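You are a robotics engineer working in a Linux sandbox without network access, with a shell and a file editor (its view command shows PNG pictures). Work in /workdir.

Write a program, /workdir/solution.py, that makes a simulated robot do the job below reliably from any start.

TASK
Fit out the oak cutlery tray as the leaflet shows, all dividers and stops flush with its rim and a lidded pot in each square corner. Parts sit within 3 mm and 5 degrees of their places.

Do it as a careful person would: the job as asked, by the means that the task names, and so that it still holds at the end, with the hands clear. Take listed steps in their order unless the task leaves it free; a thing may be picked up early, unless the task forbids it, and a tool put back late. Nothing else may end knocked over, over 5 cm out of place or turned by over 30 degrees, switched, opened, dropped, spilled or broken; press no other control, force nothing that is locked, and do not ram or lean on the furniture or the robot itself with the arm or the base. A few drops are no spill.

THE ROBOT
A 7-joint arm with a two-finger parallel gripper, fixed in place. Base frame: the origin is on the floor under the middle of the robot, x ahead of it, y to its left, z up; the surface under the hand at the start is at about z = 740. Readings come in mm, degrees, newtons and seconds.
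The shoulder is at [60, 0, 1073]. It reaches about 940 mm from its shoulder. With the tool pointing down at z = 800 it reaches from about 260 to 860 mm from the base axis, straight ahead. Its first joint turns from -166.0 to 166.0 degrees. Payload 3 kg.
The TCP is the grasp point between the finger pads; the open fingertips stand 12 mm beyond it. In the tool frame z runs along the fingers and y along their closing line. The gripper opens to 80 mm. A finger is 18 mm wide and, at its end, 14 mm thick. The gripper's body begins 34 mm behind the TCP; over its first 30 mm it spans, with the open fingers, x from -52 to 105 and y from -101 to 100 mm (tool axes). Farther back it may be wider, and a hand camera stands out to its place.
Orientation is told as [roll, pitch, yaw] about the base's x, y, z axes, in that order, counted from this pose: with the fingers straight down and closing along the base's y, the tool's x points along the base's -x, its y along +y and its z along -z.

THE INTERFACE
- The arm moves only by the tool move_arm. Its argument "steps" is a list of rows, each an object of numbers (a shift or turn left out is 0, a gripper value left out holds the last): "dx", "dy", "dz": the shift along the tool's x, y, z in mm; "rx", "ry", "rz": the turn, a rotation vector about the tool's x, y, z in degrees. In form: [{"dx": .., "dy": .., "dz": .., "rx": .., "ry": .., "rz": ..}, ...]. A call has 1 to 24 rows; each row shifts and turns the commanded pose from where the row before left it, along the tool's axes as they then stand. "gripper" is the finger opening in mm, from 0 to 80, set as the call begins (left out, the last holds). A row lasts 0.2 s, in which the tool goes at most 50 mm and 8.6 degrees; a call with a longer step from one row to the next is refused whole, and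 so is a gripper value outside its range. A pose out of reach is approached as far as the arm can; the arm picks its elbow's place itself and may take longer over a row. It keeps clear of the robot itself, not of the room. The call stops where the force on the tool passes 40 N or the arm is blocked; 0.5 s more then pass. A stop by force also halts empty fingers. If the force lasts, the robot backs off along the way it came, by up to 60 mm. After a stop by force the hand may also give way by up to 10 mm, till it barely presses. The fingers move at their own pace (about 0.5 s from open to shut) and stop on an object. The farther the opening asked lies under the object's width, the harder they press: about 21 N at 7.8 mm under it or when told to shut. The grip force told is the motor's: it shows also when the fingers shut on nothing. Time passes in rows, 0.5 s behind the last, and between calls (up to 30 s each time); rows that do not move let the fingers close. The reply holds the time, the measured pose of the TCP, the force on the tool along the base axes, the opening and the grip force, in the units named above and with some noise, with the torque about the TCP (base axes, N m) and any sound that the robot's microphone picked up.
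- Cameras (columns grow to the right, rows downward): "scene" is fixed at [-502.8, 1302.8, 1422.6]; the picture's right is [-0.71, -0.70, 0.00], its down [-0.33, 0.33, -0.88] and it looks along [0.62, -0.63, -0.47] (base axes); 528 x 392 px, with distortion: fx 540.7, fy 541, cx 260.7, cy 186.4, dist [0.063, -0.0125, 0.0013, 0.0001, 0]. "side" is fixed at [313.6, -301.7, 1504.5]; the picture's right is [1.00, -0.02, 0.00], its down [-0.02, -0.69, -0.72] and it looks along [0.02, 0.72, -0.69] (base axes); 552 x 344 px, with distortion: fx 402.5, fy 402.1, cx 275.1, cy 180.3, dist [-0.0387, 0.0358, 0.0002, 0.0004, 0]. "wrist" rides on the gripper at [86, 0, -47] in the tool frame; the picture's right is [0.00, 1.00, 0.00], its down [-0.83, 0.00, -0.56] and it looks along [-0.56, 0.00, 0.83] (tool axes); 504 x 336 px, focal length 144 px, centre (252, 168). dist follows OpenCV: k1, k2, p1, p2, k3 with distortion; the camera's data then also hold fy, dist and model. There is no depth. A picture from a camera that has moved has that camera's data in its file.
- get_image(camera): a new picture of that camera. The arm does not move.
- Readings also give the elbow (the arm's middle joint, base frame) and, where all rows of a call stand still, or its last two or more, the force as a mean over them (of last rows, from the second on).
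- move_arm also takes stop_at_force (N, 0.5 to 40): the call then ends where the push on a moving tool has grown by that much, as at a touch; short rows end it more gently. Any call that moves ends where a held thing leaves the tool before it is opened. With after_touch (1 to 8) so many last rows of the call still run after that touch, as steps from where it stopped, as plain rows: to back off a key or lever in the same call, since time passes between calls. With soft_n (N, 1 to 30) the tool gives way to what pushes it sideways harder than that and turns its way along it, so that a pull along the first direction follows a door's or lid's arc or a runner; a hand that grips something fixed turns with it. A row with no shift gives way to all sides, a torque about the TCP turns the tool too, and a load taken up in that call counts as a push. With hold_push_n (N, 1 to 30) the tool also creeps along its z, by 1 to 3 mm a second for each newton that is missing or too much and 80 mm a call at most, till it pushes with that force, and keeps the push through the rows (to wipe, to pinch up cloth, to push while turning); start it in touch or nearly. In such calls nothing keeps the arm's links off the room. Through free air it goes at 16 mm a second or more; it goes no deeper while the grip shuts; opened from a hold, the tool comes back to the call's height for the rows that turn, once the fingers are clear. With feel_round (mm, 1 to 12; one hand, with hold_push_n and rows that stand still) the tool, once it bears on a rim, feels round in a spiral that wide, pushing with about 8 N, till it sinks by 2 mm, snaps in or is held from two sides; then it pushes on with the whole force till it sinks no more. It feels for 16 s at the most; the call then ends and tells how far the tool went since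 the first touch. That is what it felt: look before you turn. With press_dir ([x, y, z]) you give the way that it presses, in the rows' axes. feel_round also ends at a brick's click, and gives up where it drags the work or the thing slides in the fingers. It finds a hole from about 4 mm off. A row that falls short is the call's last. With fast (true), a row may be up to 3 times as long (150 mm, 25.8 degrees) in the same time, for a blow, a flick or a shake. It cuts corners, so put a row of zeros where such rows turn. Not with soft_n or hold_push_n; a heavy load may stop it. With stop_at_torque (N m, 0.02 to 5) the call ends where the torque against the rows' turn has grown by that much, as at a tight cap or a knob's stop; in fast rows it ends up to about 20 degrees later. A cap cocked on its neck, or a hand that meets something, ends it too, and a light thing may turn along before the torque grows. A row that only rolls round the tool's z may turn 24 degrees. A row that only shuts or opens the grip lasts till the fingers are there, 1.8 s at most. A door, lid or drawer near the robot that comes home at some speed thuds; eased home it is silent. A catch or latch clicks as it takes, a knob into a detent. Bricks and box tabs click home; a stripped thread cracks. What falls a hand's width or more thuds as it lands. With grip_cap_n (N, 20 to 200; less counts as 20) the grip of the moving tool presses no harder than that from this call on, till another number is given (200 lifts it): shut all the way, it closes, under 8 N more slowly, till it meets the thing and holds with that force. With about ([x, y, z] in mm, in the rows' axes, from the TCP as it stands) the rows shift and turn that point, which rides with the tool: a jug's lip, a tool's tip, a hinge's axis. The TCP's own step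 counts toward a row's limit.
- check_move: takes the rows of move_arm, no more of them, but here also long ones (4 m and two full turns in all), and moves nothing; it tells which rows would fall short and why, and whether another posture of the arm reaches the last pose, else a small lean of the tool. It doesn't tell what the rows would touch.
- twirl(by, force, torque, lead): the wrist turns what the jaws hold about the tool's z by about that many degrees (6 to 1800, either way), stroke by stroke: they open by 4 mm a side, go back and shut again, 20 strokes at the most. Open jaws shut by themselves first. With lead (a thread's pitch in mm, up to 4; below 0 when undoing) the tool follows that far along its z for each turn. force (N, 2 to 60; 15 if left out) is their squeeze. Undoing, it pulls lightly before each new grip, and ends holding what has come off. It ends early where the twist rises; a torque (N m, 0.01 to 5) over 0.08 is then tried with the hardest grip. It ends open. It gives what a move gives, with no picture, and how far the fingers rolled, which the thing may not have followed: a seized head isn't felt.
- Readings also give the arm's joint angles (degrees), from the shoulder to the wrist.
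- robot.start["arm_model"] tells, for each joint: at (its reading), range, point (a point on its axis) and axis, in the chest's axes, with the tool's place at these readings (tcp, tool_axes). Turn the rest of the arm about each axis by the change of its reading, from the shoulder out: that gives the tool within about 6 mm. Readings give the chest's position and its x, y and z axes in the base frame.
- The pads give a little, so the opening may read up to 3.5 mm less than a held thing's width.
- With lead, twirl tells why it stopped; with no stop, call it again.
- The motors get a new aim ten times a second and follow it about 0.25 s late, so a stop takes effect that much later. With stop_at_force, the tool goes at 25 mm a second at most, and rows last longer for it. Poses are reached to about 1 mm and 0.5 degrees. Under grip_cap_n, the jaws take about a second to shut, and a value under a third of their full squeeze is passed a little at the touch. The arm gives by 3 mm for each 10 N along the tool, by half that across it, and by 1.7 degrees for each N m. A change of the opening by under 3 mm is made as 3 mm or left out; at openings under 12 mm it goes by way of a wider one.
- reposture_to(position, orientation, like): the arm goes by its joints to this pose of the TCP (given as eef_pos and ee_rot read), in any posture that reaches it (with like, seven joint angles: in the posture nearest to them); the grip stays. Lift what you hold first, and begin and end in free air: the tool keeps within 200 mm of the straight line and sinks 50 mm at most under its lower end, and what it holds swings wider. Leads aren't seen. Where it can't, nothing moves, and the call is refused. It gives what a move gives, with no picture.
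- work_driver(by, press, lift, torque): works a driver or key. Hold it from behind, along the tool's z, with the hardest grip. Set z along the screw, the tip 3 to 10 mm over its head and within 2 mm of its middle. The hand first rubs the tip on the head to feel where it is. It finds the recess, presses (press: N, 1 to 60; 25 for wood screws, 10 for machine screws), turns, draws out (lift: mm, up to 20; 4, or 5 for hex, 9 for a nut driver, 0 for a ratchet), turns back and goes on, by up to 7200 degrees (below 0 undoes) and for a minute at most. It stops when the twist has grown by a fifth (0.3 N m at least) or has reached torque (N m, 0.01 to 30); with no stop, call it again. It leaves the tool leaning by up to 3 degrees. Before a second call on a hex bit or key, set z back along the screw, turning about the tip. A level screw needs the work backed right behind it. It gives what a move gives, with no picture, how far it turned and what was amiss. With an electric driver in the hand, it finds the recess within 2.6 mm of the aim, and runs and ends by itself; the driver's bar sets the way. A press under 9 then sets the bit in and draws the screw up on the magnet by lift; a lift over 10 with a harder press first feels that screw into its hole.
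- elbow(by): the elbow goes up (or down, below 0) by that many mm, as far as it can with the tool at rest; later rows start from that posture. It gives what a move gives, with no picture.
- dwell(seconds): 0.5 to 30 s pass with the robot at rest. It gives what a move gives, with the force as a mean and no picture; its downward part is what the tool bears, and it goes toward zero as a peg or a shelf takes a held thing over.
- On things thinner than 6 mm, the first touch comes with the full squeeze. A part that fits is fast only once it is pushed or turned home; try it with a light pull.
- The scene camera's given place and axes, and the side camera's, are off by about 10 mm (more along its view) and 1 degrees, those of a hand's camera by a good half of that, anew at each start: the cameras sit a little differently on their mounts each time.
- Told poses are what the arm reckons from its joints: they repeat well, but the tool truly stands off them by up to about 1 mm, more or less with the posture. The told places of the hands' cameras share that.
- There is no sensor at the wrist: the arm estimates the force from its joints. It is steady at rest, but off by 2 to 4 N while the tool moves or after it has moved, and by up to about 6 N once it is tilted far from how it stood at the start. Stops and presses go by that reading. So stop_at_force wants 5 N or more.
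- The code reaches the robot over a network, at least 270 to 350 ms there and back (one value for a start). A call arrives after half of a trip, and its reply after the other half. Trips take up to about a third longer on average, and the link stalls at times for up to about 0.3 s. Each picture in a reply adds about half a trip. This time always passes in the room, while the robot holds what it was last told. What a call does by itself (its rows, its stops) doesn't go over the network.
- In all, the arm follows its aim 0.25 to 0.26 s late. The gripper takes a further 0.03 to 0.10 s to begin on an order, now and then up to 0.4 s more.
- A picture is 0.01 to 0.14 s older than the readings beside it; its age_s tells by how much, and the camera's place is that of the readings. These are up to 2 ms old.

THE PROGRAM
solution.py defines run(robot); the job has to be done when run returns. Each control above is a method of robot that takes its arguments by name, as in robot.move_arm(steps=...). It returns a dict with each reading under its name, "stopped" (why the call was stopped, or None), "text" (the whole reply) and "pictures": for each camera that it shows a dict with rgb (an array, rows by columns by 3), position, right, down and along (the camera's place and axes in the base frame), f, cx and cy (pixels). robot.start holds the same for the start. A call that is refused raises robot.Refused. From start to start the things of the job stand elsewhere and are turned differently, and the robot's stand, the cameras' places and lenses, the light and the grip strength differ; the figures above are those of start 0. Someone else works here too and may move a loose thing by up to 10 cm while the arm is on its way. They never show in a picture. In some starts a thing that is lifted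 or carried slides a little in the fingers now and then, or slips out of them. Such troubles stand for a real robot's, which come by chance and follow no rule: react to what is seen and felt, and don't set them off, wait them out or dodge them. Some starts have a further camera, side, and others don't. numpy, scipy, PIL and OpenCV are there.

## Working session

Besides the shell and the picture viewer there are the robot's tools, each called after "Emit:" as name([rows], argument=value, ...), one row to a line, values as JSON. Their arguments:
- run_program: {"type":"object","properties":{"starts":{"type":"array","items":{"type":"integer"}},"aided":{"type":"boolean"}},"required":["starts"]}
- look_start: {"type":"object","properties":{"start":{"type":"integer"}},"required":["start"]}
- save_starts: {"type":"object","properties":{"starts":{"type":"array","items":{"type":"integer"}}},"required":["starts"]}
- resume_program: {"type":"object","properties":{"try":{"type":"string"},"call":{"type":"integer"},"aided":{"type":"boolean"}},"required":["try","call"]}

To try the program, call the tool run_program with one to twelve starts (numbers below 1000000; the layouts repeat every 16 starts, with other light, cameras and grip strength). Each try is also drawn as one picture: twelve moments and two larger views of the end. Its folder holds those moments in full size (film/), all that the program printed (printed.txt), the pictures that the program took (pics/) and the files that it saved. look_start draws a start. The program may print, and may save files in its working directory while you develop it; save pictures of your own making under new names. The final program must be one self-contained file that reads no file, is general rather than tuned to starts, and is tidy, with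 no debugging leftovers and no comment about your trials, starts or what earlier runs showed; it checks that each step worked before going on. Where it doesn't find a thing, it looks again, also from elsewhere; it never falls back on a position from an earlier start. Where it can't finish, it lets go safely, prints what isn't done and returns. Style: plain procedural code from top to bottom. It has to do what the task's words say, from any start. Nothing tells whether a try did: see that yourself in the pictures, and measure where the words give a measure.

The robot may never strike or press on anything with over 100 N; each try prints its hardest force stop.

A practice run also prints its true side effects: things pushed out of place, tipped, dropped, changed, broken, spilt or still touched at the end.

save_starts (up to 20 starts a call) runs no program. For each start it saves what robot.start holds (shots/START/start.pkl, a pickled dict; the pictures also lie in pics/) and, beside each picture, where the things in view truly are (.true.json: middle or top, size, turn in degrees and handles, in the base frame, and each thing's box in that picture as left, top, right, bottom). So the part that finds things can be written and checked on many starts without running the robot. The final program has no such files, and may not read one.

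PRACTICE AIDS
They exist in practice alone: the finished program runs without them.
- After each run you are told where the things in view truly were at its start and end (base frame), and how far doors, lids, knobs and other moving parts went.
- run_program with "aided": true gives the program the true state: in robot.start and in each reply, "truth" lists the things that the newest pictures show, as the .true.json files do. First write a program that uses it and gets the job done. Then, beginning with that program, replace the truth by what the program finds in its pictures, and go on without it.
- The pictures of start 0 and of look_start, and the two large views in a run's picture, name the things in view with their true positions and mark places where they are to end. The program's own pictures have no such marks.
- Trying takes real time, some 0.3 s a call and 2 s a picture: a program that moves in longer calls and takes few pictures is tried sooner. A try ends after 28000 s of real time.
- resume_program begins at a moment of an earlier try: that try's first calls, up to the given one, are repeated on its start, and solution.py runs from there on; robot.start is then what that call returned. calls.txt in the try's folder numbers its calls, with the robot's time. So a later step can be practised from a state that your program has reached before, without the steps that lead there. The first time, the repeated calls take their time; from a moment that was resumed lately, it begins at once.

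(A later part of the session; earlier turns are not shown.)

```bash
cd /workdir/dev; cat b_edges.py e_survey.py
```

```text
# ---------------------------------------------------------------- matching edges to pictures

state = {"mount": np.eye(4), "table colour": np.zeros(2), "things": [], "palettes": {},
         "random": np.random.default_rng(0)}


def make_view(picture, tool=None, opening=None):
    told = np.eye(4)
    u, _, v = np.linalg.svd(np.stack([picture["right"], picture["down"], picture["along"]], 1))
    told[:3, :3], told[:3, 3] = u @ v, picture["position"]
    return {"rgb": cv2.GaussianBlur(picture["rgb"].astype(np.float32), (0, 0), 0.5), "told": told,
            "tool": tool, "opening": opening, "dist": picture.get("dist"),
            "focal": np.array([picture["f"], picture.get("fy", picture["f"])]),
            "centre": np.array([picture["cx"], picture["cy"]]) - 0.5}


def camera(view):
    return view["told"] if view["tool"] is None else view["told"] @ state["mount"]


def placed(thing, tool=None):
    """The thing's pose in the base frame."""
    if thing["on"] == "table":
        return thing["pose"]
    return (tool if thing["on"] == "hand" else state["tray"]["pose"]) @ thing["pose"]


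def known(*but):
    """The things whose places are known."""
    return [thing for thing in state["things"] if not thing["lost"] and not any(thing is other for other in but)]


def pixels(view, points, margin=3):
    """Projects points given in the camera's frame; also tells which fall in the picture."""
    xy = points[:, :2] / np.maximum(points[:, 2:], 1.0)
    if view["dist"] is not None:
        k1, k2, p1, p2, k3 = view["dist"]
        r2 = np.minimum((xy ** 2).sum(1, keepdims=True), 1.0)
        xy = xy * (1 + r2 * (k1 + r2 * (k2 + r2 * k3)) + 2 * xy @ [[p2], [p1]]) + r2 * [p2, p1]
    uv = xy * view["focal"] + view["centre"]
    size = np.array(view["rgb"].shape[1::-1])
    return uv, (points[:, 2] > 5) & ((uv > margin) & (uv < size - 1 - margin)).all(1)


def sample(image, uv, method=cv2.INTER_LINEAR):
    flat = np.clip(uv.reshape(-1, 2), -1e4, 1e4).astype(np.float32)
    padded = np.resize(flat, (len(flat) // 1024 + 1, 1024, 2))
    values = cv2.remap(image, padded, None, method, borderMode=cv2.BORDER_REPLICATE)
    return values.reshape(-1, *image.shape[2:])[:len(flat)].reshape(*uv.shape[:-1], *image.shape[2:])


def first_hit(pose, boxes, eye, points, margin):
    """Where the sights from the eye (0) through the points (1) first meet the boxes, grown by margin."""
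    start = carry(inv(pose), eye)
    ray = carry(inv(pose), points) - start
    ray = 1 / np.where(np.abs(ray) < 1e-9, 1e-9, ray)[:, None]
    a, b = (boxes[:, 0] - margin - start) * ray, (boxes[:, 1] + margin - start) * ray
    enter, leave = np.minimum(a, b).max(2), np.maximum(a, b).min(2)
    return np.where((enter < leave) & (leave > 0), enter, np.inf).min(1)


def hidden(view, points, others, hand_margin):
    """Whether the hand or one of the other things hides these points of the base frame."""
    eye, result = camera(view)[:3, 3], np.zeros(len(points), bool)
    if view["tool"] is not None:
        result |= first_hit(view["tool"], hand_boxes(view["opening"]), eye, points, hand_margin) < 1
    for other in others:
        margin = 0.8 if other["on"] == "hand" else -0.3
        result |= first_hit(placed(other, view["tool"]), SHAPES[other["kind"]]["boxes"], eye, points, margin) < 1
    return result


def outline(thing, view):
    """The thing's visible edge points: pixel, normal, and how they move with thing and camera."""
    shape, pose = SHAPES[thing["kind"]], placed(thing, view["tool"])
    to_camera = inv(camera(view)) @ pose
    point, face_a, face_b, bevel = shape["point"], shape["face_a"], shape["face_b"], shape["bevel"]
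    uv, inside = pixels(view, carry(to_camera, point))
    tangent = pixels(view, carry(to_camera, point + shape["along"]))[0] - uv
    length = np.maximum(norm(tangent, axis=1), 1e-6)
    normal = (tangent / length[:, None]) @ [[0, 1], [-1, 0]]
    see_a, see_b = (((inv(to_camera)[:3, 3] - point) * face).sum(1) for face in (face_a, face_b))
    keep = inside & ((see_a > 0) | (see_b > 0)) & (shape["to_end"] * length > 2.5)
    keep = np.flatnonzero(keep & (np.diff(np.floor(np.cumsum(length * keep) / 4), prepend=-1) > 0))
    world, others = carry(pose, point[keep]), known(thing)
    keep = keep[(first_hit(pose, shape["boxes"], camera(view)[:3, 3], world, -0.05) >= 1)
                & ~hidden(view, world, others, 1.0 if thing["on"] == "hand" else 3.0)]

    # A bevel that looks wide gives two lines; a narrow one gives one, in its middle or on the contour.
    across = pixels(view, carry(to_camera, point + bevel * (face_a - face_b)))[0] - uv
    width = np.abs((across * normal).sum(1)) * (see_a + see_b > 0)
    double, single = keep[width[keep] > 2.6], keep[width[keep] <= 2.6]
    crease = (see_a[single] > 0) & (see_b[single] > 0)
    share = np.r_[np.where(crease, 0.5, np.abs(see_a[single]) > np.abs(see_b[single])), 0 * double, 0 * double + 1]
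    spread = np.hypot(0.25, np.r_[np.where(crease, 0.4, 0.2) * width[single], 0 * double, 0 * double])
    keep = np.r_[single, double, double]
    point = point[keep] - bevel * (share[:, None] * face_a[keep] + (1 - share[:, None]) * face_b[keep])

    q, normal, edge = carry(to_camera, point), normal[keep], shape["edge"][keep]
    slope = np.c_[normal, -(normal * q[:, :2]).sum(1) / q[:, 2]] * view["focal"][0] / q[:, 2:]
    local = slope @ to_camera[:3, :3]
    return {"uv": pixels(view, q)[0], "normal": normal, "point": point, "spread": spread,
            "sigma": spread * np.sqrt(np.maximum(np.bincount(edge)[edge] / 6, 1)),
            "by_thing": np.c_[local, np.radians(np.cross(point, local))],
            "by_camera": -np.c_[slope, np.radians(np.cross(q, slope))]}


def contrast(view, line, reach):
    """The strength of the colour step across each edge point, at offsets half a pixel apart."""
    across = span(reach + 0.5, 0.5)[None, :, None, None] * line["normal"][:, None, None]
    along = span(2, 1)[None, None, :, None] * (line["normal"] @ [[0, 1], [-1, 0]])[:, None, None]
    colours = sample(view["rgb"], line["uv"][:, None, None] + across + along, cv2.INTER_CUBIC).mean(2)
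    return norm(colours[:, 2:] - colours[:, :-2], axis=2)


def nearest_edges(view, line, reach):
    """For each edge point the offset to the likeliest edge of the picture, and that edge's strength."""
    strength, offsets = contrast(view, line, reach + 0.5), span(reach, 0.5)
    before, middle, after = strength[:, :-2], strength[:, 1:-1], strength[:, 2:]
    peaks = np.where((middle >= before) & (middle > after), middle, 0)
    best = np.arange(len(peaks)), (peaks * np.exp(-(offsets / reach) ** 2)).argmax(1)
    bend = np.minimum(before[best] - 2 * middle[best] + after[best], -1e-6)
    return offsets[best[1]] + np.clip(0.25 * (before[best] - after[best]) / bend, -0.5, 0.5), peaks[best]


def search(thing, views, steps):
    """Tries small steps of the thing; gives the one whose edges stand out most."""
    score = np.zeros(len(steps))
    for view in views:
        line = outline(thing, view)
        if len(line["uv"]):
            offsets = line["by_thing"].astype(np.float32) @ steps.T.astype(np.float32)
            reach = np.ceil(min(np.abs(offsets).max(), 60)) + 1
            strength = contrast(view, line, reach)
            strength = cv2.blur(strength / (strength + 12), (3, 1))
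            index = np.clip(np.rint(2 * (offsets + reach)).astype(int), 0, strength.shape[1] - 1)
            score += np.take_along_axis(strength, index, 1).sum(0)
    return steps[score.argmax()]


def equations(thing, view, reach):
    """Weighted linear equations that pull the thing's edges onto those of the picture."""
    line = outline(thing, view)
    if not len(line["uv"]):
        return np.zeros((0, 6)), np.zeros((0, 6)), np.zeros(0), np.zeros(0)
    offset, strength = nearest_edges(view, line, reach)
    trust = strength ** 2 / (strength ** 2 + 8 ** 2) / (1 + (offset / np.hypot(line["spread"], reach / 4)) ** 2)
    weight = np.sqrt(trust) / line["sigma"]
    support = strength / (strength + 8) * np.exp(-(offset / (0.5 + line["spread"])) ** 2)
    return line["by_thing"] * weight[:, None], line["by_camera"] * weight[:, None], offset * weight, support


def parent_axes(thing):
    """Turns a small step along the thing's own axes into one along the axes of what it is on."""
    return np.kron(np.eye(2), thing["pose"][:3, :3])


def refine(thing, views, sigma, reaches=(2.5, 2, 2, 2)):
    """Moves the thing onto its edges; gives how well the pictures bear them out (0 to 1).

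    sigma is how far it may be off, along and about the axes of what it is on.
    """
    prior, moved, support = np.diag(1 / np.array(sigma, float)) @ parent_axes(thing), np.zeros(6), []
    for reach in reaches:
        by_thing, _, offset, support = map(np.concatenate, zip(*[equations(thing, v, reach) for v in views]))
        step = np.linalg.lstsq(np.r_[by_thing, prior], np.r_[offset, -prior @ moved], rcond=None)[0]
        thing["pose"], moved = thing["pose"] @ as_pose(step), moved + step
    return support.sum() / max(len(support), 15)


# ---------------------------------------------------------------- surveying the table


def spot_tray(robot, frame):
    """Looks at a place from above and gives the tray that fits best there, and the views."""
    frame = shift(*frame[:2, 3], TABLE) @ turn(z=bearing(frame))
    views = [look_from(robot, frame, -130, y, 340, 0) for y in (-220, 220, 0)]
    trays = [new_thing("tray", pose) for pose in guess_trays(views, 2)]
    return max(trays, key=lambda tray: fit_tray(tray, views[-1:], 24)), views


def circle(robot, centre, height, radius):
    frame = shift(*centre[:2, 3], TABLE) @ turn(z=bearing(centre))
    return [look_from(robot, frame @ turn(z=yaw), -radius, 0, height, 0) for yaw in (-80, 0, 90, 175)]


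def find_tray(robot):
    """Finds the tray, and with it the hand camera's true mount and the table's colour."""
    pictures = robot.start["pictures"]
    views = [make_view(p, state["tool"] if name == "wrist" else None, state["opening"]) for name, p in pictures.items()]
    places = guess_trays(views, 1) + [turn(z=angle) @ shift(580) for angle in (0, 45, -45, 90, -90)]
    for place in places:
        state["mount"] = np.eye(4)
        tray, views = spot_tray(robot, place)
        views += circle(robot, tray["pose"], 240, 125)
        support, agreeing = calibrate(tray, views)
        log("tray", support, agreeing, as_step(state["mount"]), as_step(tray["pose"]))  #D
        if support > 0.35 and agreeing > 0.7:
            orient_tray(tray, views)
            state.update({"tray": tray, "site": tray["pose"], "things": [tray], "least support": 0.64 * support})
            learn_table_colour(tray, views)
            return
    raise Setback("the tray is nowhere to be seen")


def slot_contrast(plank, views, x, side, rows, facing):
    """How far a slot-wide strip of a plank differs from the wood before and after it.

    rows are (y, z) places on the face whose normal is `facing`; side mirrors them.
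    """
    points = np.array([[x + dx, y * side, z] for dx in (-11, -8, -1.5, 1.5, 8, 11) for y, z in rows])
    others, total, weights = [t for t in state["things"] if t is not plank], 0.0, 1e-3
    for view in views:
        warmth, light, seen = (a.reshape(3, 2, -1) for a in colours(view, carry(plank["pose"], points), others=others))
        clear, ray = seen.all((0, 1)), carry(inv(plank["pose"]), camera(view)[:3, 3]) - points.mean(0)
        squarely = ray * [1, side, 1] @ facing / norm(ray)
        if clear.any() and squarely > 0.15:
            before, middle, after = np.stack([warmth, light], -1)[:, :, clear].mean((1, 2))
            weight = clear.sum() * squarely * (200 / norm(ray)) ** 4
            total, weights = total + weight * np.sqrt(max(0, (middle - before) @ (middle - after))), weights + weight
    return total / weights


def tell_dividers(robot, planks, kinds, views):
    """Turns the long dividers' frames so that the notch is at +x, and tells them apart by their grooves."""
    def notch(plank, x):
        return max(slot_contrast(plank, views, x, side, [(4, 15), (4, 17), (4, 19)], (0, 1, 0)) for side in (1, -1))

    def groove(plank, side):
        return (slot_contrast(plank, views, STOP_Y, side, [(4, z) for z in range(20, 42, 5)], (0, 1, 0))
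                + slot_contrast(plank, views, STOP_Y, side, [(2.2, 43.8), (3, 43.5)], (0, 0, 1)))

    for plank in planks:
        log("notch", notch(plank, CROSS_Y), notch(plank, -CROSS_Y))  #D
        plank["pose"] = plank["pose"] @ turn(z=180 * (notch(plank, -CROSS_Y) > notch(plank, CROSS_Y)))
    views = views + [look_from(robot, plank["pose"], STOP_Y - 25, 0, 150, 0) for plank in planks]
    marks = [{"plain": 0, "left": groove(p, 1) - groove(p, -1), "right": groove(p, -1) - groove(p, 1)} for p in planks]
    log("grooves", [(groove(p, 1), groove(p, -1)) for p in planks])  #D
    best = max(itertools.permutations(kinds, len(planks)), key=lambda order: sum(m[k] for m, k in zip(marks, order)))
    for plank, kind in zip(planks, best):
        plank["kind"] = kind


def survey(robot):
    """Looks over the table on both sides of the tray and lists the parts."""
    frame = state["site"]
    state["views"] = views = [look_from(robot, frame, x, y, 250, yaw) for x, y, yaw in (
        (560, -70, 180), (480, 120, 180), (300, 110, 180), (400, -40, 180), (470, -170, 90), (320, -170, 90),
        (170, -170, 90), (-160, -140, 90), (-300, -170, 90), (-450, -120, 90), (-300, 60, 180), (-140, 60, 180))]
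    racks = []
    for kind, count in (("cross", 1), ("plain", 4), ("pot", 2), ("stop", 2), ("lid", 2)):
        found = find_parts(kind, count, views, frame @ shift(0, 70), 620, 280)
        for part in found if kind in HALF_LENGTH else ():
            yaw = heading(frame) + wrap(heading(inv(frame) @ part["pose"]) - 45, 180) + 45
            racks.append(new_thing(kind + " rack", shift(*part["pose"][:2, 3], TABLE) @ turn(z=yaw)))
        if kind == "plain":
            tell_dividers(robot, found, ("plain", *LONG), views)
    learn_colours(views)
    state["things"] += racks
    log([(t["kind"], round(heading(inv(frame) @ placed(t)))) for t in state["things"]])  #D
```

```bash
cd /workdir/dev; cat c_find.py
```

```text
# ---------------------------------------------------------------- finding things


def tones(rgb):
    """Warmth and brightness, both logarithmic and counted from the table's."""
    logs = np.log(rgb + 4)
    return logs[..., 0] - logs[..., 2] - state["table colour"][0], logs[..., 1] - state["table colour"][1]


def colours(view, points, hand_margin=6.0, others=()):
    """Warmth and brightness at these points, and which of them are in sight."""
    uv, seen = pixels(view, carry(inv(camera(view)), points))
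    seen[seen] = ~hidden(view, points[seen], others, hand_margin)
    return *tones(sample(view["rgb"], uv)), seen


def plan_points(frame, half_x, half_y, cell):
    xs, ys = span(half_x, cell), span(half_y, cell)
    return carry(frame, lattice(xs, ys, [0.0])), (len(xs), len(ys))


def rectangles(value, cell, size, ring, angles):
    """For each cell of a plan, how well a rectangle around it stands out from its border, and at what angle."""
    offsets = span(norm(size) / 2 + 1.5 * ring, cell)
    grid, best = lattice(offsets, offsets), np.full(value.shape, -np.inf, np.float32)
    best_angle = np.zeros(value.shape)
    for angle in angles:
        beyond = (np.abs(grid @ turn(z=angle)[:2, :2]) - np.array(size) / 2).max(1)
        inner = np.clip(0.5 - beyond / cell, 0, 1)
        border = np.clip(0.5 - (beyond - ring) / cell, 0, 1) - inner
        kernel = (inner / inner.sum() - border / border.sum()).reshape(len(offsets), -1)
        score = cv2.filter2D(value.astype(np.float32), -1, kernel.astype(np.float32), borderType=cv2.BORDER_CONSTANT)
        best_angle[score > best] = angle
        best = np.maximum(best, score)
    return best.ravel(), best_angle.ravel()


def peaks(score, points, count, apart):
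    score, found = score.copy(), []
    for _ in range(count):
        found.append(score.argmax())
        score[norm(points - points[found[-1]], axis=1) < apart] = -np.inf
    return found


def guess_trays(views, count):
    """The likeliest poses of the tray, as the most oak-coloured rectangles within the arm's reach."""
    points, size = plan_points(shift(z=TABLE + RIM + 5), 1000, 1000, 8)
    value, sights = np.ones(len(points)), np.zeros(len(points))
    for view in views:
        warmth, _, seen = colours(view, points, 12.0)
        neutral = np.percentile(np.log((view["rgb"][..., 0] + 4) / (view["rgb"][..., 2] + 4)), 30)
        value[seen] = np.clip((warmth[seen] + state["table colour"][0] - neutral - 0.3) / 0.15, -1, value[seen])
        sights += seen
    value = (value * np.minimum(sights / min(len(views), 2), 1)).reshape(size)
    score, angle = rectangles(value, 8, (342, 282), 24, np.arange(0, 180, 3))
    score[np.abs(norm(points[:, :2], axis=1) - 580) > 280] = -np.inf
    return [shift(*points[i, :2], TABLE) @ turn(z=angle[i]) for i in peaks(score, points, count, 45)]


def steps_of(x=(0,), y=(0,), z=(0,), roll=(0,), pitch=(0,), yaw=(0,)):
    return lattice(x, y, z, roll, pitch, yaw).astype(float)


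def fit_tray(tray, views, wide):
    """Fits the tray's edges from a guess that is up to about `wide` off."""
    for half in (wide, wide / 2):
        xy = span(half, half / 8)
        steps = steps_of(xy, xy, span(half * 0.7, half / 8), yaw=span(half / 8, half / 32))
        tray["pose"] = tray["pose"] @ as_pose(search(tray, views, steps))
        support = refine(tray, views, (10, 10, 10, 2, 2, 2), (4, 3, 3, 2, 2))
    return support


def calibrate(tray, views):
    """Fits the hand camera's mount together with the tray, which is seen from several sides."""
    own = [new_thing("tray", tray["pose"]) for _ in views]
    for thing, view in zip(own, views):
        fit_tray(thing, [view], 28)
    sights = [inv(camera(view)) @ thing["pose"] for thing, view in zip(own, views)]
    level = shift(*tray["pose"][:2, 3], TABLE) @ turn(z=heading(tray["pose"]))

    def misfit(p):
        to_tray = inv(level @ shift(p[0], p[1]) @ turn(z=p[2]))
        gaps = [as_step(to_tray @ view["told"] @ as_pose(p[3:]) @ sight) for view, sight in zip(views, sights)]
        return (np.array(gaps + [p[3:] / 20]) * [1, 1, 1, 3, 3, 3]).ravel()

    p = least_squares(misfit, least_squares(misfit, np.zeros(9), loss="soft_l1").x, loss="cauchy").x
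    tray["pose"], state["mount"] = level @ shift(p[0], p[1]) @ turn(z=p[2]), as_pose(p[3:])
    for reach in (3, 2, 2, 2):
        by_thing, by_camera, offset, support = map(np.concatenate, zip(*[equations(tray, v, reach) for v in views]))
        step = np.linalg.lstsq(np.c_[by_thing[:, [0, 1, 5]], by_camera], offset, rcond=None)[0]
        tray["pose"] = tray["pose"] @ shift(step[0], step[1]) @ turn(z=step[2])
        state["mount"] = state["mount"] @ as_pose(step[3:])
    return support.mean(), (norm(misfit(p).reshape(-1, 6), axis=1) < 5)[:-1].mean()


def orient_tray(tray, views):
    """Turns the tray's frame so that the housings in its short walls are where the pictures show them."""
    def housings(pose):
        thing, found = new_thing("tray", pose), []
        for view in views:
            x, y, z = np.abs(outline(thing, view)["point"].T)
            found += list(equations(thing, view, 2)[3][(x > 150) & (x < 166) & (y < 100) & (z > 8) & (z < 48)])
        return np.mean(found)

    tray["pose"] = max((tray["pose"], tray["pose"] @ turn(z=180)), key=housings)


def learn_table_colour(tray, views):
    points = plan_points(tray["pose"], 560, 170, 8)[0]
    points = points[~covers(tray, points, 10)]
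    warmth, light, seen = map(np.concatenate, zip(*[colours(view, points, others=[tray]) for view in views]))
    counts, edges = np.histogram(warmth[seen], np.arange(-1, 1, 0.02))
    usual = edges[np.convolve(counts, np.ones(5), "same").argmax()] + 0.01
    state["table colour"] += usual, np.median(light[seen & (np.abs(warmth - usual) < 0.05)])


def covers(thing, points, margin):
    """Which points lie over or under the thing."""
    flat = turn(z=-heading(placed(thing)))
    own, points = carry(flat @ placed(thing), corners(bounds(thing["kind"])))[:, :2], carry(flat, points)[:, :2]
    return ((points > own.min(0) - margin) & (points < own.max(0) + margin)).all(1)


def oak(warmth, light):
    return warmth / 0.45 + np.minimum(light + 0.3, 0) / 1.2


def maple(warmth, light):
    return np.minimum(warmth / 0.3, 2 + light / 0.5)


def brass(warmth, light):
    return (warmth - 0.3) / 0.3


def walnut(warmth, light):
    return np.minimum(-light / 1.2, 2 + warmth / 0.2)


def not_table(warmth, light):
    return np.maximum(-warmth / 0.1, warmth / 0.3)


# For each kind: its colour, the height of the slice that is searched, and the angles to try.
LOOKS = {
    "cross": (oak, 36, np.arange(0, 180, 1.5)),
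    "plain": (oak, 36, np.arange(0, 180, 1.5)),
    "pot": (walnut, 30, np.arange(0, 90, 6)),
    "stop": (walnut, 32, np.arange(0, 180, 5)),
    "lid": (maple, 8, np.arange(0, 90, 6)),
}


def steep(view, points, angle):
    """Whether the camera looks down on the points within that angle of the vertical."""
    ray = camera(view)[:3, 3] - points
    return ray[..., 2] > norm(ray, axis=-1) * np.cos(np.radians(angle))


def occupancy(points, views, cue):
    """How far the points show a colour from everywhere (0 to 1). Sights that meet known things don't count."""
    values = [np.full(len(points), np.inf)]
    for view in views:
        eye, near = camera(view)[:3, 3], np.flatnonzero(steep(view, points, 58))
        warmth, light, seen = colours(view, points[near])
        on_table = eye + (points[near] - eye) * (eye[2] - TABLE) / (eye[2] - points[near, 2:])
        for thing in known():
            seen &= first_hit(placed(thing, view["tool"]), bounds(thing["kind"])[None], eye, on_table, 2.0) >= 1
        values.append(values[0].copy())
        values[-1][near[seen]] = np.clip(cue(warmth, light), 0, 1)[seen]
    lowest, second = np.sort(values, 0)[:2]
    return np.where(second < np.inf, 0.7 * lowest + 0.3 * second, np.where(lowest < np.inf, 0.6 * lowest, 0))


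def near_views(thing, views, count=4):
    """The views that show the thing best."""
    views = [view for view in views if steep(view, placed(thing)[:3, 3], 65)]
    sizes = [len(outline(thing, view)["uv"]) for view in views]
    return [views[i] for i in np.argsort(sizes)[::-1][:count] if sizes[i] > 8]


def fit_resting(thing, views, wide):
    """Fits a thing that stands level, from a guess that is up to about `wide` off."""
    views, half = near_views(thing, views), extent(thing["kind"])[0] / 2
    if not views:
        return 0.0
    xy, yaw = span(wide, wide / 8), np.degrees(min(wide / half, 0.25)) * span(0.8, 0.8 / 6)
    thing["pose"] = thing["pose"] @ as_pose(search(thing, views, steps_of(xy, xy, yaw=yaw)))
    if half > 100:
        thing["pose"] = thing["pose"] @ as_pose(search(thing, views, steps_of(span(4 * wide, 0.7))))
    return refine(thing, views, (3, 3, 0.3, 0.1, 0.1, 3))


def judge(kind, pose, views):
    """Fits a thing near a guess, and scores its edges and its colour."""
    if kind in HALF_LENGTH:
        guesses, wide = [new_thing(kind, pose @ shift(z=RACK_LIFT))], 5
    else:
        guesses, wide = [new_thing(kind, pose @ turn(z=angle)) for angle in (0, 22, -22, 45)], 12
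    thing = max(guesses, key=lambda guess: fit_resting(guess, views, wide))
    support = [fit_resting(thing, views, reach) for reach in (wide * 0.7, 3)][-1]
    cue, height, _ = LOOKS[kind]
    points = lattice(extent(kind)[0] / 2 * np.array([-0.95, -0.9, -0.85, 0.85, 0.9, 0.95]), [-1, 1], [height])
    colour = occupancy(carry(thing["pose"], points - [0, 0, thing["pose"][2, 3] - TABLE]), views, cue).reshape(2, -1).mean(1).min()
    if kind == "lid":
        colour = min(colour, occupancy(carry(thing["pose"], lattice([-2, 2], [-2, 2], [22])), views, brass).mean())
    thing["dbg"] = support, colour  #D
    thing["score"] = (support - 0.2) * min(1.0, colour / 0.5) ** 2
    return thing


def find_parts(kind, count, views, frame, half_x, half_y):
    """Looks for that many parts of a kind in a stretch of the table; lists those found among the things."""
    cue, height, angles = LOOKS[kind]
    points, size = plan_points(frame @ shift(z=height), half_x, half_y, 3)
    score, angle = rectangles(occupancy(points, views, cue).reshape(size), 3, extent(kind)[:2], 12, angles)
    for thing in state["things"]:
        score[covers(thing, points, 22)] = -np.inf
    guesses, found = [], []
    for _ in range(count + 5):
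        best = score.argmax()
        pose = shift(*points[best, :2], TABLE) @ turn(z=heading(frame) + angle[best])
        score[covers(new_thing(kind, pose), points, (extent(kind)[0] / 2, 25))] = -np.inf
        guesses.append(judge(kind, pose, views))
    guesses.sort(key=lambda thing: -thing["score"])
    log(kind, [(t["score"], *t["dbg"], *as_step(inv(state["tray"]["pose"]) @ t["pose"])[:2].round().astype(int)) for t in guesses[:count + 2]])  #D
    for thing in guesses:
        middle = carry(thing["pose"], lattice(span(0.4, 0.1) * extent(kind)[0], [0], [0]))
        if thing["score"] > 0.06 and len(found) < count and not any(covers(t, middle, 4).any() for t in state["things"]):
            state["things"].append(thing)
            found.append(thing)
    return found
```

```bash
cd /workdir/dev; cat f_again.py; cat tr.py show_run.sh util.py; ls ../runs | tail -60
```

```text
# ---------------------------------------------------------------- finding things again

BLURS, DIRECTIONS = (6.0, 3.0, 1.5, 0.8), 12
SIDES = [np.eye(4), turn(x=180), turn(x=90), turn(x=-90), turn(y=90), turn(y=-90)]


def find_tray_again(robot):
    """Finds the tray near where it was; what is in it has gone with it."""
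    tray = state["tray"]
    found, views = spot_tray(robot, tray["pose"])
    found["pose"] = found["pose"] @ turn(z=180 * (abs(heading(inv(tray["pose"]) @ found["pose"])) > 90))
    views += circle(robot, found["pose"], 240, 125)
    fits = []
    for pose in (tray["pose"], found["pose"]):
        tray["pose"] = shift(*pose[:2, 3], TABLE) @ turn(z=heading(pose))
        fits.append((fit_tray(tray, views, 12), tray["pose"]))
    support, tray["pose"] = max(fits, key=lambda fit: fit[0])
    log("tray again", [(s, as_step(p)) for s, p in fits])  #D
    if support < state["least support"]:
        raise Setback("the tray is nowhere to be seen")
    tray["lost"] = False


def palette(warmth, light):
    """How common each colour is among these, with some allowance for shade."""
    counts = np.histogram2d(light, warmth, 60, [[-4, 2], [-1.5, 1.5]])[0]
    return cv2.GaussianBlur(counts / max(counts.sum(), 1), (0, 0), sigmaX=0.9, sigmaY=2.0).astype(np.float32)


def learn_colours(views):
    """Keeps the palette of each kind of part."""
    for kind in {thing["kind"] for thing in known(state["tray"])}:
        found = [np.zeros((0, 2))]
        for part, view in itertools.product([thing for thing in known() if thing["kind"] == kind], views):
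            if steep(view, part["pose"][:3, 3], 60):
                warmth, light, seen = colours(view, carry(part["pose"], edge_samples(kind)["inner"]), others=known(part))
                found.append(np.c_[warmth, light][seen])
        state["palettes"][kind] = palette(*np.concatenate(found).T)


def colour_evidence(view, kind, labels):
    """How much more each pixel's colour speaks for the part than for what should be seen there (-1 to 1).

    labels tell the pixels of the known things apart; 0 is the table, and -1 what lies beyond it.
    """
    warmth, light = tones(view["rgb"])
    bins, usual = np.dstack([(warmth + 1.5) * 20, (light + 4) * 10]) - 0.5, np.zeros(labels.shape)
    for label in np.unique(labels):
        same = labels == max(label, 0)
        usual[labels == label] = sample(palette(warmth[same], light[same]), bins[labels == label])
    own = sample(state["palettes"][kind], bins) if kind in state["palettes"] else 1e-3
    return np.tanh(np.log((own + 1e-4) / (usual + 1e-3)) / 2)


def stray_edges(view):
    """The picture's edges that no known thing accounts for, by blur and direction."""
    logs = np.log(view["rgb"] + 8)
    gx, gy = (cv2.Sobel(logs, -1, *order, scale=1 / 4) for order in ((1, 0), (0, 1)))
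    xx, yy, xy = ((a * b).sum(2) for a, b in ((gx, gx), (gy, gy), (gx, gy)))
    strength, angle = np.sqrt(xx + yy), np.arctan2(2 * xy, xx - yy) / 2
    uv, across = np.dstack(np.indices(angle.shape)[::-1]), np.dstack([np.cos(angle), np.sin(angle)])
    ridge = (strength >= sample(strength, uv + across)) & (strength > sample(strength, uv - across))
    edges = ridge * strength ** 2 / (strength ** 2 + 0.2 ** 2)
    lines = [outline(thing, view) for thing in known()]
    spots, normals = (np.concatenate([line[key] for line in lines]) for key in ("uv", "normal"))
    maps = []
    for direction in np.arange(DIRECTIONS) * np.pi / DIRECTIONS:
        normal = np.array([np.cos(direction), np.sin(direction)])
        own = (edges * np.abs(across @ normal) ** 30).astype(np.float32)
        for spot in spots[np.abs(normals @ normal) > 0.9]:
            ends = [np.rint(16 * (spot + side * normal[::-1] * [-3, 3])).astype(int).tolist() for side in (-1, 1)]
            cv2.line(own, *ends, 0.0, 2, shift=4)
        maps.append([2.5 * blur * (cv2.GaussianBlur(own, (0, 0), blur) - cv2.GaussianBlur(own, (0, 0), 3 * blur + 3))
                     for blur in BLURS])
    return np.tanh(np.swapaxes(maps, 0, 1))


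def clues(view, kind):
    """What a picture tells of a part in an unknown pose, and the depth from which on it would be hidden."""
    uv = np.dstack(np.indices(view["rgb"].shape[:2])[::-1])[::2, ::2]
    rays = np.dstack([(uv - view["centre"]) / view["focal"], np.ones(uv.shape[:2])])
    eye, points = camera(view)[:3, 3], carry(camera(view), rays.reshape(-1, 3))
    hits = [first_hit(placed(thing), SHAPES[thing["kind"]]["boxes"], eye, points, -0.5) for thing in known()]
    hits = np.array([np.full(len(points), 1e6), first_hit(view["tool"], hand_boxes(view["opening"]), eye, points, 3.0), *hits])
    below = eye + (points - eye) * (eye[2] - TABLE) / np.maximum(eye[2] - points[:, 2:], 1e-3)
    beyond = (np.abs(carry(inv(state["site"]), below)[:, :2]) > [620, 180]).any(1) & (hits.argmin(0) == 0)
    depth, labels = (cv2.resize(np.float32(values).reshape(uv.shape[:2]), view["rgb"].shape[1::-1], interpolation=cv2.INTER_NEAREST)
                     for values in (hits.min(0), hits.argmin(0) - beyond))
    return {"view": view, "depth": depth, "edges": stray_edges(view), "colour": colour_evidence(view, kind, labels)}


@functools.lru_cache(None)
def edge_samples(kind):
    """Some 120 of a shape's edge points, evenly spread, and points a little inside them."""
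    shape = dict(SHAPES[kind])
    shape["inner"] = shape["point"] - 2.5 * (shape["face_a"] + shape["face_b"])
    return {key: shape[key][::len(shape[key]) // 120].astype(np.float32)
            for key in ("point", "inner", "along", "face_a", "face_b")}


def carry_all(poses, points):
    return points @ poses[:, :3, :3].transpose(0, 2, 1) + poses[:, None, :3, 3]


def likeness(kind, poses, all_clues, heights, level):
    """How well a part in each of the poses accounts for the pictures, without sinking into anything."""
    shape, poses = edge_samples(kind), poses.astype(np.float32)
    point, inner, score = shape["point"], shape["inner"], np.zeros(len(poses))
    for clue in all_clues:
        view = clue["view"]
        to_camera = inv(camera(view)).astype(np.float32) @ poses
        eye = -(to_camera[:, None, :3, 3] @ to_camera[:, :3, :3])[:, 0]
        facing = np.any([eye @ face.T > (point * face).sum(1) for face in (shape["face_a"], shape["face_b"])], 0)
        q, d = carry_all(to_camera, point), shape["along"] @ to_camera[:, :3, :3].transpose(0, 2, 1)
        angle = np.arctan2(q[..., 0] * d[..., 2] - d[..., 0] * q[..., 2], d[..., 1] * q[..., 2] - q[..., 1] * d[..., 2])
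        direction = np.rint(angle * DIRECTIONS / np.pi).astype(int) % DIRECTIONS
        for at, image, weight in ((q, None, 1.0), (carry_all(to_camera, inner[::2]), clue["colour"], 0.5)):
            u, v = np.moveaxis(np.rint(at[..., :2] / np.maximum(at[..., 2:], 1) * view["focal"] + view["centre"]).astype(int), -1, 0)
            seen = (u > 0) & (u < clue["depth"].shape[1]) & (v > 0) & (v < clue["depth"].shape[0])
            u, v = u * seen, v * seen
            seen &= at[..., 2] < clue["depth"][v, u]
            values = facing * clue["edges"][level][direction, v, u] if image is None else image[v, u]
            score += weight * (values * seen).sum(1) / len(point) / len(all_clues)
    room = clearance(heights, carry_all(poses, inner))
    astray = (np.abs(carry(inv(state["site"]), poses[:, :3, 3])[:, :2] - [0, 70]) > [720, 280]).any(1)
    return score + np.clip(room, -10, 0).mean(1) / 10 - np.maximum(0, room.min(1) - 22) / 100 - astray


def scatter(kind, pose, spread, count, heights, random):
    """Poses in which a part that was last known at `pose` might have come to rest."""
    middle, scale = bounds(kind).mean(0), random.choice([0.15, 0.5, 1, 1.5], (count, 1))
    sides = np.array([side[:3, :3] for side in SIDES])[random.choice(6, count, p=[0.3, 0.1, 0.2, 0.2, 0.1, 0.1])]
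    tilts = random.normal(size=(count, 3)) * [25, 600 / extent(kind)[0] + 8, 0] * random.choice([0, 0.4, 1], (count, 1))
    yaws = heading(pose) + random.normal(size=(count, 1)) * (20 + spread / 3 + 2000 / extent(kind)[0]) * scale
    poses = np.tile(np.eye(4), (count, 1, 1))
    poses[:, :3, :3] = (Rotation.from_euler("z", yaws, degrees=True) * Rotation.from_rotvec(tilts, degrees=True)).as_matrix() @ sides
    poses[:, :3, 3] = carry(pose, middle) + random.normal(size=(count, 3)) * spread * scale - poses[:, :3, :3] @ middle
    room = clearance(heights, carry_all(poses, edge_samples(kind)["point"])).min(1)
    poses[:, 2, 3] += random.uniform(0, 18, count) * random.choice([0, 1], count) - room
    return poses


def jitter(kind, poses, size, random):
    """The poses, each changed at random by about `size` mm."""
    middle, (x, y, z) = bounds(kind).mean(0), extent(kind) / 2
    scale = np.r_[1 + x / 60, 1, 1, np.degrees(1 / np.array([max(y, z), x, x]))]
    steps = random.normal(size=(len(poses), 6)) * size * scale * random.choice([0.1, 1], (len(poses), 6))
    change = np.tile(np.eye(4), (len(poses), 1, 1))
    change[:, :3, :3] = Rotation.from_rotvec(steps[:, 3:], degrees=True).as_matrix()
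    change[:, :3, 3] = steps[:, :3] + middle - change[:, :3, :3] @ middle
    return poses @ change


def variants(kind):
    """The turns that leave a part's bulk in place."""
    middle = np.array([0, 0, (LID_PLUG + LID_PLATE) / 2]) if kind == "lid" else bounds(kind).mean(0)
    turns = {"pot": SIDES, "lid": SIDES[:2]}.get(kind, SIDES[:2] + [turn(y=180), turn(z=180)])
    return [shift(*middle) @ pose @ shift(*-middle) for pose in turns]


def face_colours(part, views, face, points):
    """Warmth and brightness of points on a face (a frame with z outward), from the views that show them."""
    found = [np.zeros((0, 2))]
    for view in views:
        eye = carry(inv(face), camera(view)[:3, 3])
        warmth, light, seen = colours(view, carry(face, points), others=known(part))
        found.append(np.c_[warmth, light][seen & (eye[2] > 0.2 * norm(eye))])
    return np.concatenate(found).T


def hollow(pot, views):
    """How much darker the pot's opening looks than its outside; a middling value if it is out of sight."""
    faces = [placed(pot) @ shift(z=POT / 2) @ side @ shift(z=POT / 2) for side in SIDES]
    points = lattice(span(25, 6.25), span(25, 6.25), [0])
    inside = face_colours(pot, views, faces[0], points[np.abs(points).max(1) < 15])[1]
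    outside = np.concatenate([face_colours(pot, views, face, points[np.abs(points).max(1) > 24])[1] for face in faces])
    return np.median(outside) - np.median(inside) if len(inside) > 10 else 0.5


def knob(lid, views):
    """How much the end of the lid's knob looks like brass; a middling value if it is out of sight."""
    seen = face_colours(lid, views, placed(lid) @ shift(z=LID_TOP - 3), lattice(span(2, 2), span(2, 2), [0]))
    return np.clip(brass(*seen), 0, 1).mean() if seen.size else 0.5


def right_way_round(part, views):
    """How well the details suit the part's pose: a pot's hollow, a lid's knob, a divider's notches."""
    def notch(x, heights):
        return max(slot_contrast(part, views, x, side, [(4, z) for z in heights], (0, 1, 0)) for side in (1, -1))

    kind, below, above = part["kind"], (7, 12, 15, 18), (26, 29, 32, 37)
    if kind in LONG:
        return notch(CROSS_Y, below) - notch(CROSS_Y, above)
    if kind == "cross":
        return sum(notch(x, above) - notch(x, below) for x in LANES)
    return part["pose"][2, 2] if kind == "stop" else {"pot": hollow, "lid": knob}[kind](part, views)


def locate(part, views, spread):
    """Searches the pictures for a lost part in any pose; tells whether it is found."""
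    kind, random = part["kind"], state["random"]
    all_clues, heights = [clues(view, kind) for view in views], relief(known(part), cv2.erode)
    poses = scatter(kind, part["pose"], spread, 24000, heights, random)
    falls = np.array([shift(z=-depth) @ part["pose"] for depth in range(0, 90, 2)])
    falls = np.concatenate([falls, jitter(kind, np.repeat(falls, 30, 0), 4, random)])
    for level, (keep, size) in enumerate(((500, 9), (160, 5), (50, 2.5), (12, 1.2))):
        poses = np.concatenate([poses, falls])
        scores = np.concatenate([likeness(kind, some, all_clues, heights, level) for some in np.array_split(poses, 10)])
        best = np.argsort(-scores)[:keep]
        poses, scores = poses[best], scores[best]
        for _ in range(6 + 3 * level):
            trials = jitter(kind, np.repeat(poses, 6, 0), size, random).reshape(keep, 6, 4, 4)
            results = likeness(kind, trials.reshape(-1, 4, 4), all_clues, heights, level).reshape(keep, 6)
            better = np.flatnonzero(results.max(1) > scores)
            poses[better], scores[better] = trials[better, results[better].argmax(1)], results[better].max(1)
    part["pose"] = poses[scores.argmax()]
    if kind != "pot":
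        refine(part, views, (2, 2, 2, 3, 3, 3), (2, 2, 1.5, 1.5))
    best_pose, fits = part["pose"], []
    for variant in variants(kind):
        part["pose"] = best_pose @ variant
        fits.append((right_way_round(part, views), part["pose"]))
    log("   variants", [(s, p[2, 2]) for s, p in fits])  #D
    part["pose"] = max(fits, key=lambda fit: fit[0])[1]
    support = refine(part, views, (2, 2, 2, 3, 3, 3), (2, 2, 1.5, 1.5))
    log("   locate", np.sort(scores)[::-1][[0, 1, 2, -1]], support)  #D
    return scores.max() > 0.04 and support > state["least support"]


def find_again(robot, part):
    """Looks around the place where the part was lost, then farther afield, then on both sides of the tray."""
    def middle():
        return part["pose"] @ shift(*bounds(part["kind"]).mean(0))

    part.update(on="table", pose=placed(part))
    last, tall = part["pose"], top(part) - TABLE + 90
    rise(robot, 20)
    sides = [(state["site"] @ shift(x), 300, 150) for x in (380, -380)]
    for place, height, spread in [(last, 220, 50), (last, 320, 150)] + sides:
        part["pose"] = place
        views = circle(robot, middle(), max(height, tall), 0.55 * height)
        log("again", part["kind"], views[0]["n"], as_step(place))  #D
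        state["snapshots"] = state.get("snapshots", []) + [snapshot(part, views)]  #D
        found = locate(part, views, spread)
        if spread > 50 or norm((part["pose"] - place)[:2, 3]) > 80:
            place = middle()
            views = circle(robot, place, max(220, top(part) - TABLE + 90), 120)
            state["snapshots"].append(snapshot(part, views))  #D
            found = locate(part, views, 20) and norm((middle() - place)[:2, 3]) < 80
        log("found", found, as_step(part["pose"]), "up", part["pose"][2, 2], versus_truth(robot, part))  #D
        if found:
            if norm((part["pose"] - last)[:3, 3]) > 10:
                part["failed grips"] = []
            part["lost"] = False
            return
    part["pose"] = last
    raise Setback("it is nowhere to be seen")
import sys,pickle,numpy as np
np.set_printoptions(suppress=True,linewidth=200,precision=1)
run,a,b,pat=sys.argv[1],int(sys.argv[2]),int(sys.argv[3]),sys.argv[4]
start,calls=pickle.load(open(f'/workdir/runs/{run}/calls.pkl','rb'))
for k in range(a-1,b):
    n,kw,r=calls[k]
    if n=='get_image': continue
    T=[t for t in r.get('truth') or [] if pat in t['name']]
    print(k+1,n,len(kw.get('steps',[])),np.array(r['eef_pos']),np.array(r['ee_rot']),r['gripper_width'],np.array(r['ft_force']),np.array(r['joint angles']).round().astype(int),[(t['centre'],t['yaw'],t['tilt']) for t in T], [l for l in r['text'].split('\n') if 'heard' in l.lower()],(r['stopped'] or '')[:40])
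#!/bin/bash
# usage: show_run.sh RUNDIR [lines]
sed -n '/INJECTED\|SETBACK/,$p' /workdir/runs/$1/dev.txt | grep -v 'variants\| again \|fits\|locate\|  tray\|settle\|stopped: inj\|detour 0\|slipped out' | cut -c1-${3:-190} | head -${2:-40}
import sys,pickle,glob,json,numpy as np,cv2
from PIL import Image
np.set_printoptions(suppress=True,linewidth=200,precision=2)
for f in sorted(glob.glob('/workdir/dev/[a-h]_*.py')): exec(compile(open(f).read(),f,'exec'))
exec(open('/workdir/dev/z_dev.py').read())
def log(*a): print(*[fmt(x) for x in a])
def tool_of(r):
    T=np.eye(4);T[:3,:3]=Rotation.from_euler('xyz',r['ee_rot'],degrees=True).as_matrix();T[:3,3]=r['eef_pos'];return T@FINGERS_DOWN
def lview(l): return make_view(l['pic'],tool_of(l['r']),l['r']['gripper_width'])
def draw(view,things,k=3,gain=1.3,box=None):
    im=cv2.resize(np.clip(view['rgb']*gain,0,255).astype('u1'),None,fx=k,fy=k,interpolation=cv2.INTER_CUBIC)
    for t in things:
        for u,v in outline(t,view)['uv']:
            cv2.circle(im,(int((u+.5)*k),int((v+.5)*k)),0 if k<3 else 1,(0,255,255),-1)
    return im if box is None else im[box[1]*k:box[3]*k,box[0]*k:box[2]*k]
def sheet(ims,cols,out='/workdir/dev/b.png'):
    ims=[np.asarray(i) for i in ims];ims=[np.dstack([i]*3) if i.ndim==2 else i for i in ims]
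    w=max(i.shape[1] for i in ims)+2;h=max(i.shape[0] for i in ims)+2
    M=Image.new('RGB',(w*cols,h*((len(ims)+cols-1)//cols)))
    for i,t in enumerate(ims):M.paste(Image.fromarray(t.astype('u1')),((i%cols)*w,(i//cols)*h))
    M.save(out)
def old_survey(i):
    return pickle.load(open(f'/workdir/runs/008_start{i}/log.pkl' if i<8 else f'/workdir/runs/009_start{i+16}/log.pkl','rb'))
def load(i):
    L=old_survey(i); m,P=pickle.load(open('/workdir/dev/cal.pkl','rb'))[i]
    state['mount']=m; tray=new_thing('tray',P); state['things']=[tray]
    return L,tray,[lview(l) for l in L[1:]]
KN={'cross':'cross','plain':'divider','stop':'stop','pot':'walnut pot','lid':'lid','leaflet':'leaflet'}
def truths(L):
    out={}
    for l in L:
        for t in (l.get('truth') or l['r'].get('truth') or []): out[(t['name'],tuple(t['centre']))]=t
    return list(out.values())
def err(t,TR):
    c=[x for x in TR if KN.get(t['kind'],'divider') in x['name']]
    if not c: return np.array([-1,-1.])
    x=min(c,key=lambda x:norm(np.array(x['centre'][:2])-t['pose'][:2,3]))
    return np.array([norm(np.array(x['centre'][:2])-t['pose'][:2,3]),wrap(heading(t['pose'])-x['yaw'],90)])
def run_views(run):
    start,calls=pickle.load(open(f'/workdir/runs/{run}/calls.pkl','rb'))
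    note(start) if 'aim' in state else (state.update(aim=np.eye(4)),note(start))
    if 'wrist' in start['pictures']: state["camera to tool"]=inv(make_view(start['pictures']['wrist'])['told'])@state['tool']
    V=[];op=80
    for k,(name,kw,r) in enumerate(calls):
        if name=='get_image':
            p=r['pictures'].get('wrist')
            if p is None: V.append(make_view(list(r['pictures'].values())[0])); continue
            v=make_view(p,opening=op); v['tool']=v['told']@state["camera to tool"]; v['n']=len(V); v['call']=k+1; V.append(v)
        elif 'gripper_width' in r: op=r['gripper_width']
    return V
def prep(run,T):
    V=run_views(run); state.update(mount=np.eye(4),things=[]); state['table colour']=np.zeros(2)
    tray=new_thing('tray',T); fit_tray(tray,V[2:3],24)
    calibrate(tray,V[:7]); state.update(tray=tray,things=[tray]); learn_table_colour(tray,V[:7])
    return V,tray
import re
def tray_of(run):
    l=[x for x in open(f'/workdir/runs/{run}/dev.txt') if re.search(r'c\d+ tray [0-9]',x)][-1]
    a=[np.array(g.split(),float) for g in re.findall(r'\[([^\]]*)\]',l)]
    return as_pose(a[0]),as_pose(a[1])
def setup(run):
    m,T=tray_of(run); V=run_views(run); state.update(mount=m,things=[]); state['table colour']=np.zeros(2)
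    tray=new_thing('tray',T); orient_tray(tray,V[:7]); state.update(tray=tray,things=[tray]); learn_table_colour(tray,V[:7])
    return V,tray
def rect(view,frame,hx,hy,cell,gain=1.2):
    pts,size=plan_points(frame,hx,hy,cell)
    uv,seen=pixels(view,carry(inv(camera(view)),pts))
    im=(sample(view['rgb'],uv,cv2.INTER_CUBIC)*seen[:,None]*gain).reshape(*size,3).transpose(1,0,2)[::-1].clip(0,255).astype('u1').copy()
    for k in span(max(hx,hy),20):
        c=(255,0,0) if k==0 else (0,160,255)
        x=int(round((k+hx)/cell)); y=int(round((hy-k)/cell))
        if 0<=x<im.shape[1]: im[::4,x]=c
        if 0<=y<im.shape[0]: im[y,::4]=c
    return im
def snap(run,k):
    V=run_views(run); S=pickle.load(open(f'/workdir/runs/{run}/snapshots.pkl','rb'))
    st,part,ns=S[k]; state.update(st)
    if 'palettes' not in st:
        things,sv=pickle.load(open(f'/workdir/runs/{run}/survey.pkl','rb'))
        state.update(things=things,tray=things[0],palettes={}); learn_colours([V[n] for n in sv]); state['palettes']['right']=state['palettes']['left']; state.update(st)
    return part,[V[n] for n in ns],V
def crop(view,point,half=45,k=4,gain=1.6,things=(),gamma=1.0):
    u,v=pixels(view,carry(inv(camera(view)),[point]))[0][0].round().astype(int)
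    im=draw(view,things,k=k,gain=gain)
    im=np.pad(im,((half*k,half*k),(half*k,half*k),(0,0)))
    u=np.clip(u,0,503);v=np.clip(v,0,335)
    return (255*(im[v*k:(v+2*half)*k,u*k:(u+2*half)*k]/255)**gamma).astype('u1')
def survey_views(run,V):
    l=[x for x in open(f'/workdir/runs/{run}/dev.txt') if re.search(r'c\d+ tray [0-9]',x)][-1]; c=int(l.split()[1][1:])
    return [v for v in V if v['call']>c][:12]
def scene(run,k=-1):
    part,views,V=snap(run,k); state['views']=survey_views(run,V)
    state['things']=[t for t in state['things']]
    locate(part,views,50); part['lost']=False
    return part,views
009_start26
009_start27
009_start28
009_start29
009_start30
009_start31
010_start15
010_start24
010_start4
011_start10
012_start0
012_start1
012_start3
012_start5
012_start6
012_start7
013_start0
013_start1
013_start2
013_start4
013_start5
013_start7
014_start12
014_start13
014_start14
014_start15
014_start3
014_start6
014_start8
014_start9
015_start12
015_start14
015_start3
015_start6
015_start8
015_start9
016_start16
016_start17
016_start18
016_start20
016_start21
016_start23
016_start26
016_start27
017_start20
017_start23
017_start32
017_start33
017_start34
017_start35
018_start20
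018_start23
018_start33
018_start34
019_start20
019_start33
019_start34
019_start36
019_start37
019_start38
```

```bash
cd /workdir/dev; cat t4.py; cat t.py; cat ed.py; ls /workdir/runs/019_start20 /workdir/runs/019_start20/film | head -40; ls /workdir; python3 tr.py 019_start33 315 323 cross
```

```text
exec(open('util.py').read())
import time
st,part,views=pickle.load(open(f'stuck/016_23.pkl','rb')); state.update(st)
S0=state['site'].copy()
sites=[shift(x,y,TABLE)@turn(z=a) for x,y,a in ((569,-428,-135),(286,499,-45),(645,50,-90),(357,569,-45))]
import glob
for f in sorted(glob.glob('/workdir/runs/009_start*/log.pkl'))[:0]: pass
cal=pickle.load(open('/workdir/dev/cal.pkl','rb'))
sites=[]
for i in range(16):
    P=cal[i][1]; 
    if carry(inv(P),SHOULDER)[1]>0: P=P@turn(z=180)
    if not any(norm((P-q)[:2,3])<10 for q in sites): sites.append(P)
base=[(t,inv(S0)@t['pose']) for t in state['things'] if t['on']=='table']
def crowding(t): return 0.
for S in sites:
    state['site']=S
    for t,rel in base: t['pose']=S@rel
    print('== shoulder',carry(inv(S),SHOULDER))
    for kind,flip in (('cross',90),('plain',-90)):
        part['kind']=kind; part['pose']=S@shift(0,0,54)@turn(z=40)@turn(x=flip); t0=time.time()
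        g,rest=plan(part)
        if g is not None:
            part['pose']=rest; g2,_=plan(part); print('     ',as_step(g2['pose']),np.array(posture(rest@g2['pose'])),(rest@g2['pose'])[2,3],time.time()-t0)
exec(open('util.py').read())
import time
for s in (16,20,23,26,27):
    st,part,views=pickle.load(open(f'stuck/016_{s}.pkl','rb')); state.update(st); t0=time.time()
    print('==',s)
    for it in range(5):
        g,rest=plan(part)
        if g is not None: print('GRIP',time.time()-t0, (as_step(g['pose']),g['opening'])); break
        near,(cost,tool,sl)=neighbours(part),plan_slide(part)
        print('near',[(t['kind'],carry(inv(state['site']),t['pose'][:3,3])) for t in near],cost)
        for thing in near if cost > 50 or free_grips(part, *near) else ():
            grip, rest = plan_move(thing, free_grips(thing), part)
            if grip is not None:
                print('move',thing['kind'],as_step(inv(state['site'])@rest)); thing['pose']=rest; break
        else:
            if tool is None: print('STUCK'); break
            print('slide',as_step(inv(state['site'])@tool@FINGERS_DOWN),state['site'][:3,:3].T@sl[:3,3]); part['pose']=sl@laid_flat(part)
def sub(f,a,b):
    s=open(f).read(); assert s.count(a)==1,(f,a,s.count(a)); open(f,'w').write(s.replace(a,b))
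def swap(f,name,new):
    """replace top-level def name by new text"""
    import re
    s=open(f).read(); m=re.search(r'^def %s\(.*?(?=^\S|\Z)'%name,s,re.S|re.M); assert m,name
    tail='\n\n' if m.end()<len(s) else ''
    open(f,'w').write(s[:m.start()]+new.strip('\n')+'\n'+tail+s[m.end():])
/workdir/runs/019_start20:
calls.pkl
calls.txt
dev.txt
film
film.png
pics
printed.txt
snapshots.pkl
solution.py

/workdir/runs/019_start20/film:
00_0s.png
01_26s.png
02_52s.png
03_80s.png
04_110s.png
05_156s.png
06_214s.png
07_275s.png
08_356s.png
09_446s.png
10_551s.png
11_688s.png
dev
dev_v1
dev_v2
dev_v3
pics
runs
shots
solution.py
start0
315 move_arm 1 [523.2 -39.4 957. ] [ 0.5 77.7  0.4] 43.6 [-0.9  2.5  4.6] [ 153  -51 -147   78  -14  136   14] [([514.0, -39.0, 966.0], 173.0, 90)] [] 
316 dwell 0 [523.3 -39.8 956.6] [ 0.4 77.8  0.3] 43.6 [-0.8  2.6  4. ] [ 153  -51 -147   78  -14  136   14] [([514.0, -39.0, 966.0], 173.0, 90)] [] 
318 move_arm 5 [523.1 -40.  907.9] [-1.8 78.1 -1.8] 43.6 [-0.9  1.9  4. ] [ 148  -60 -139   76  -19  134   20] [([514.0, -40.0, 917.0], -177.0, 90)] [] 
319 move_arm 5 [523.2 -40.7 895.7] [-1.8 78.1 -1.8] 43.6 [-1.3  2.5  5.4] [ 144  -65 -132   75  -23  135   24] [([514.0, -40.0, 905.0], -177.0, 90)] [] 
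320 move_arm 3 [523.1 -40.7 895.7] [-1.7 78.1 -1.8] 56.4 [-1.4  2.5  6.3] [ 144  -65 -132   75  -23  135   24] [([530.0, -41.0, 902.0], -180.0, 90)] [] 
321 move_arm 4 [572.  -40.2 905.8] [-1.7 78.1 -1.9] 56.4 [-2.   2.6  4.8] [ 153  -75 -131   52  -29  147   22] [([551.0, -41.0, 894.0], -180.0, 90)] [] 
322 move_arm 8 [ 522.6  -35.5 1176.2] [-2.1 77.  -2.6] 22.4 [-0.6  2.7  5.7] [ 144  -50 -124   60   -5  162   36] [([298.0, -72.0, 369.0], -26.0, 97)] [] stopped in row 8: the force on the tool 
323 move_arm 2 [ 514.1  -35.2 1231.5] [-0.8 76.9 -1.4] 22.4 [-1.3  1.6  3. ] [ 146  -48 -125   53    2  168   40] [([225.0, -48.0, 91.0], -13.0, 90)] ['heard: thud'] 
```

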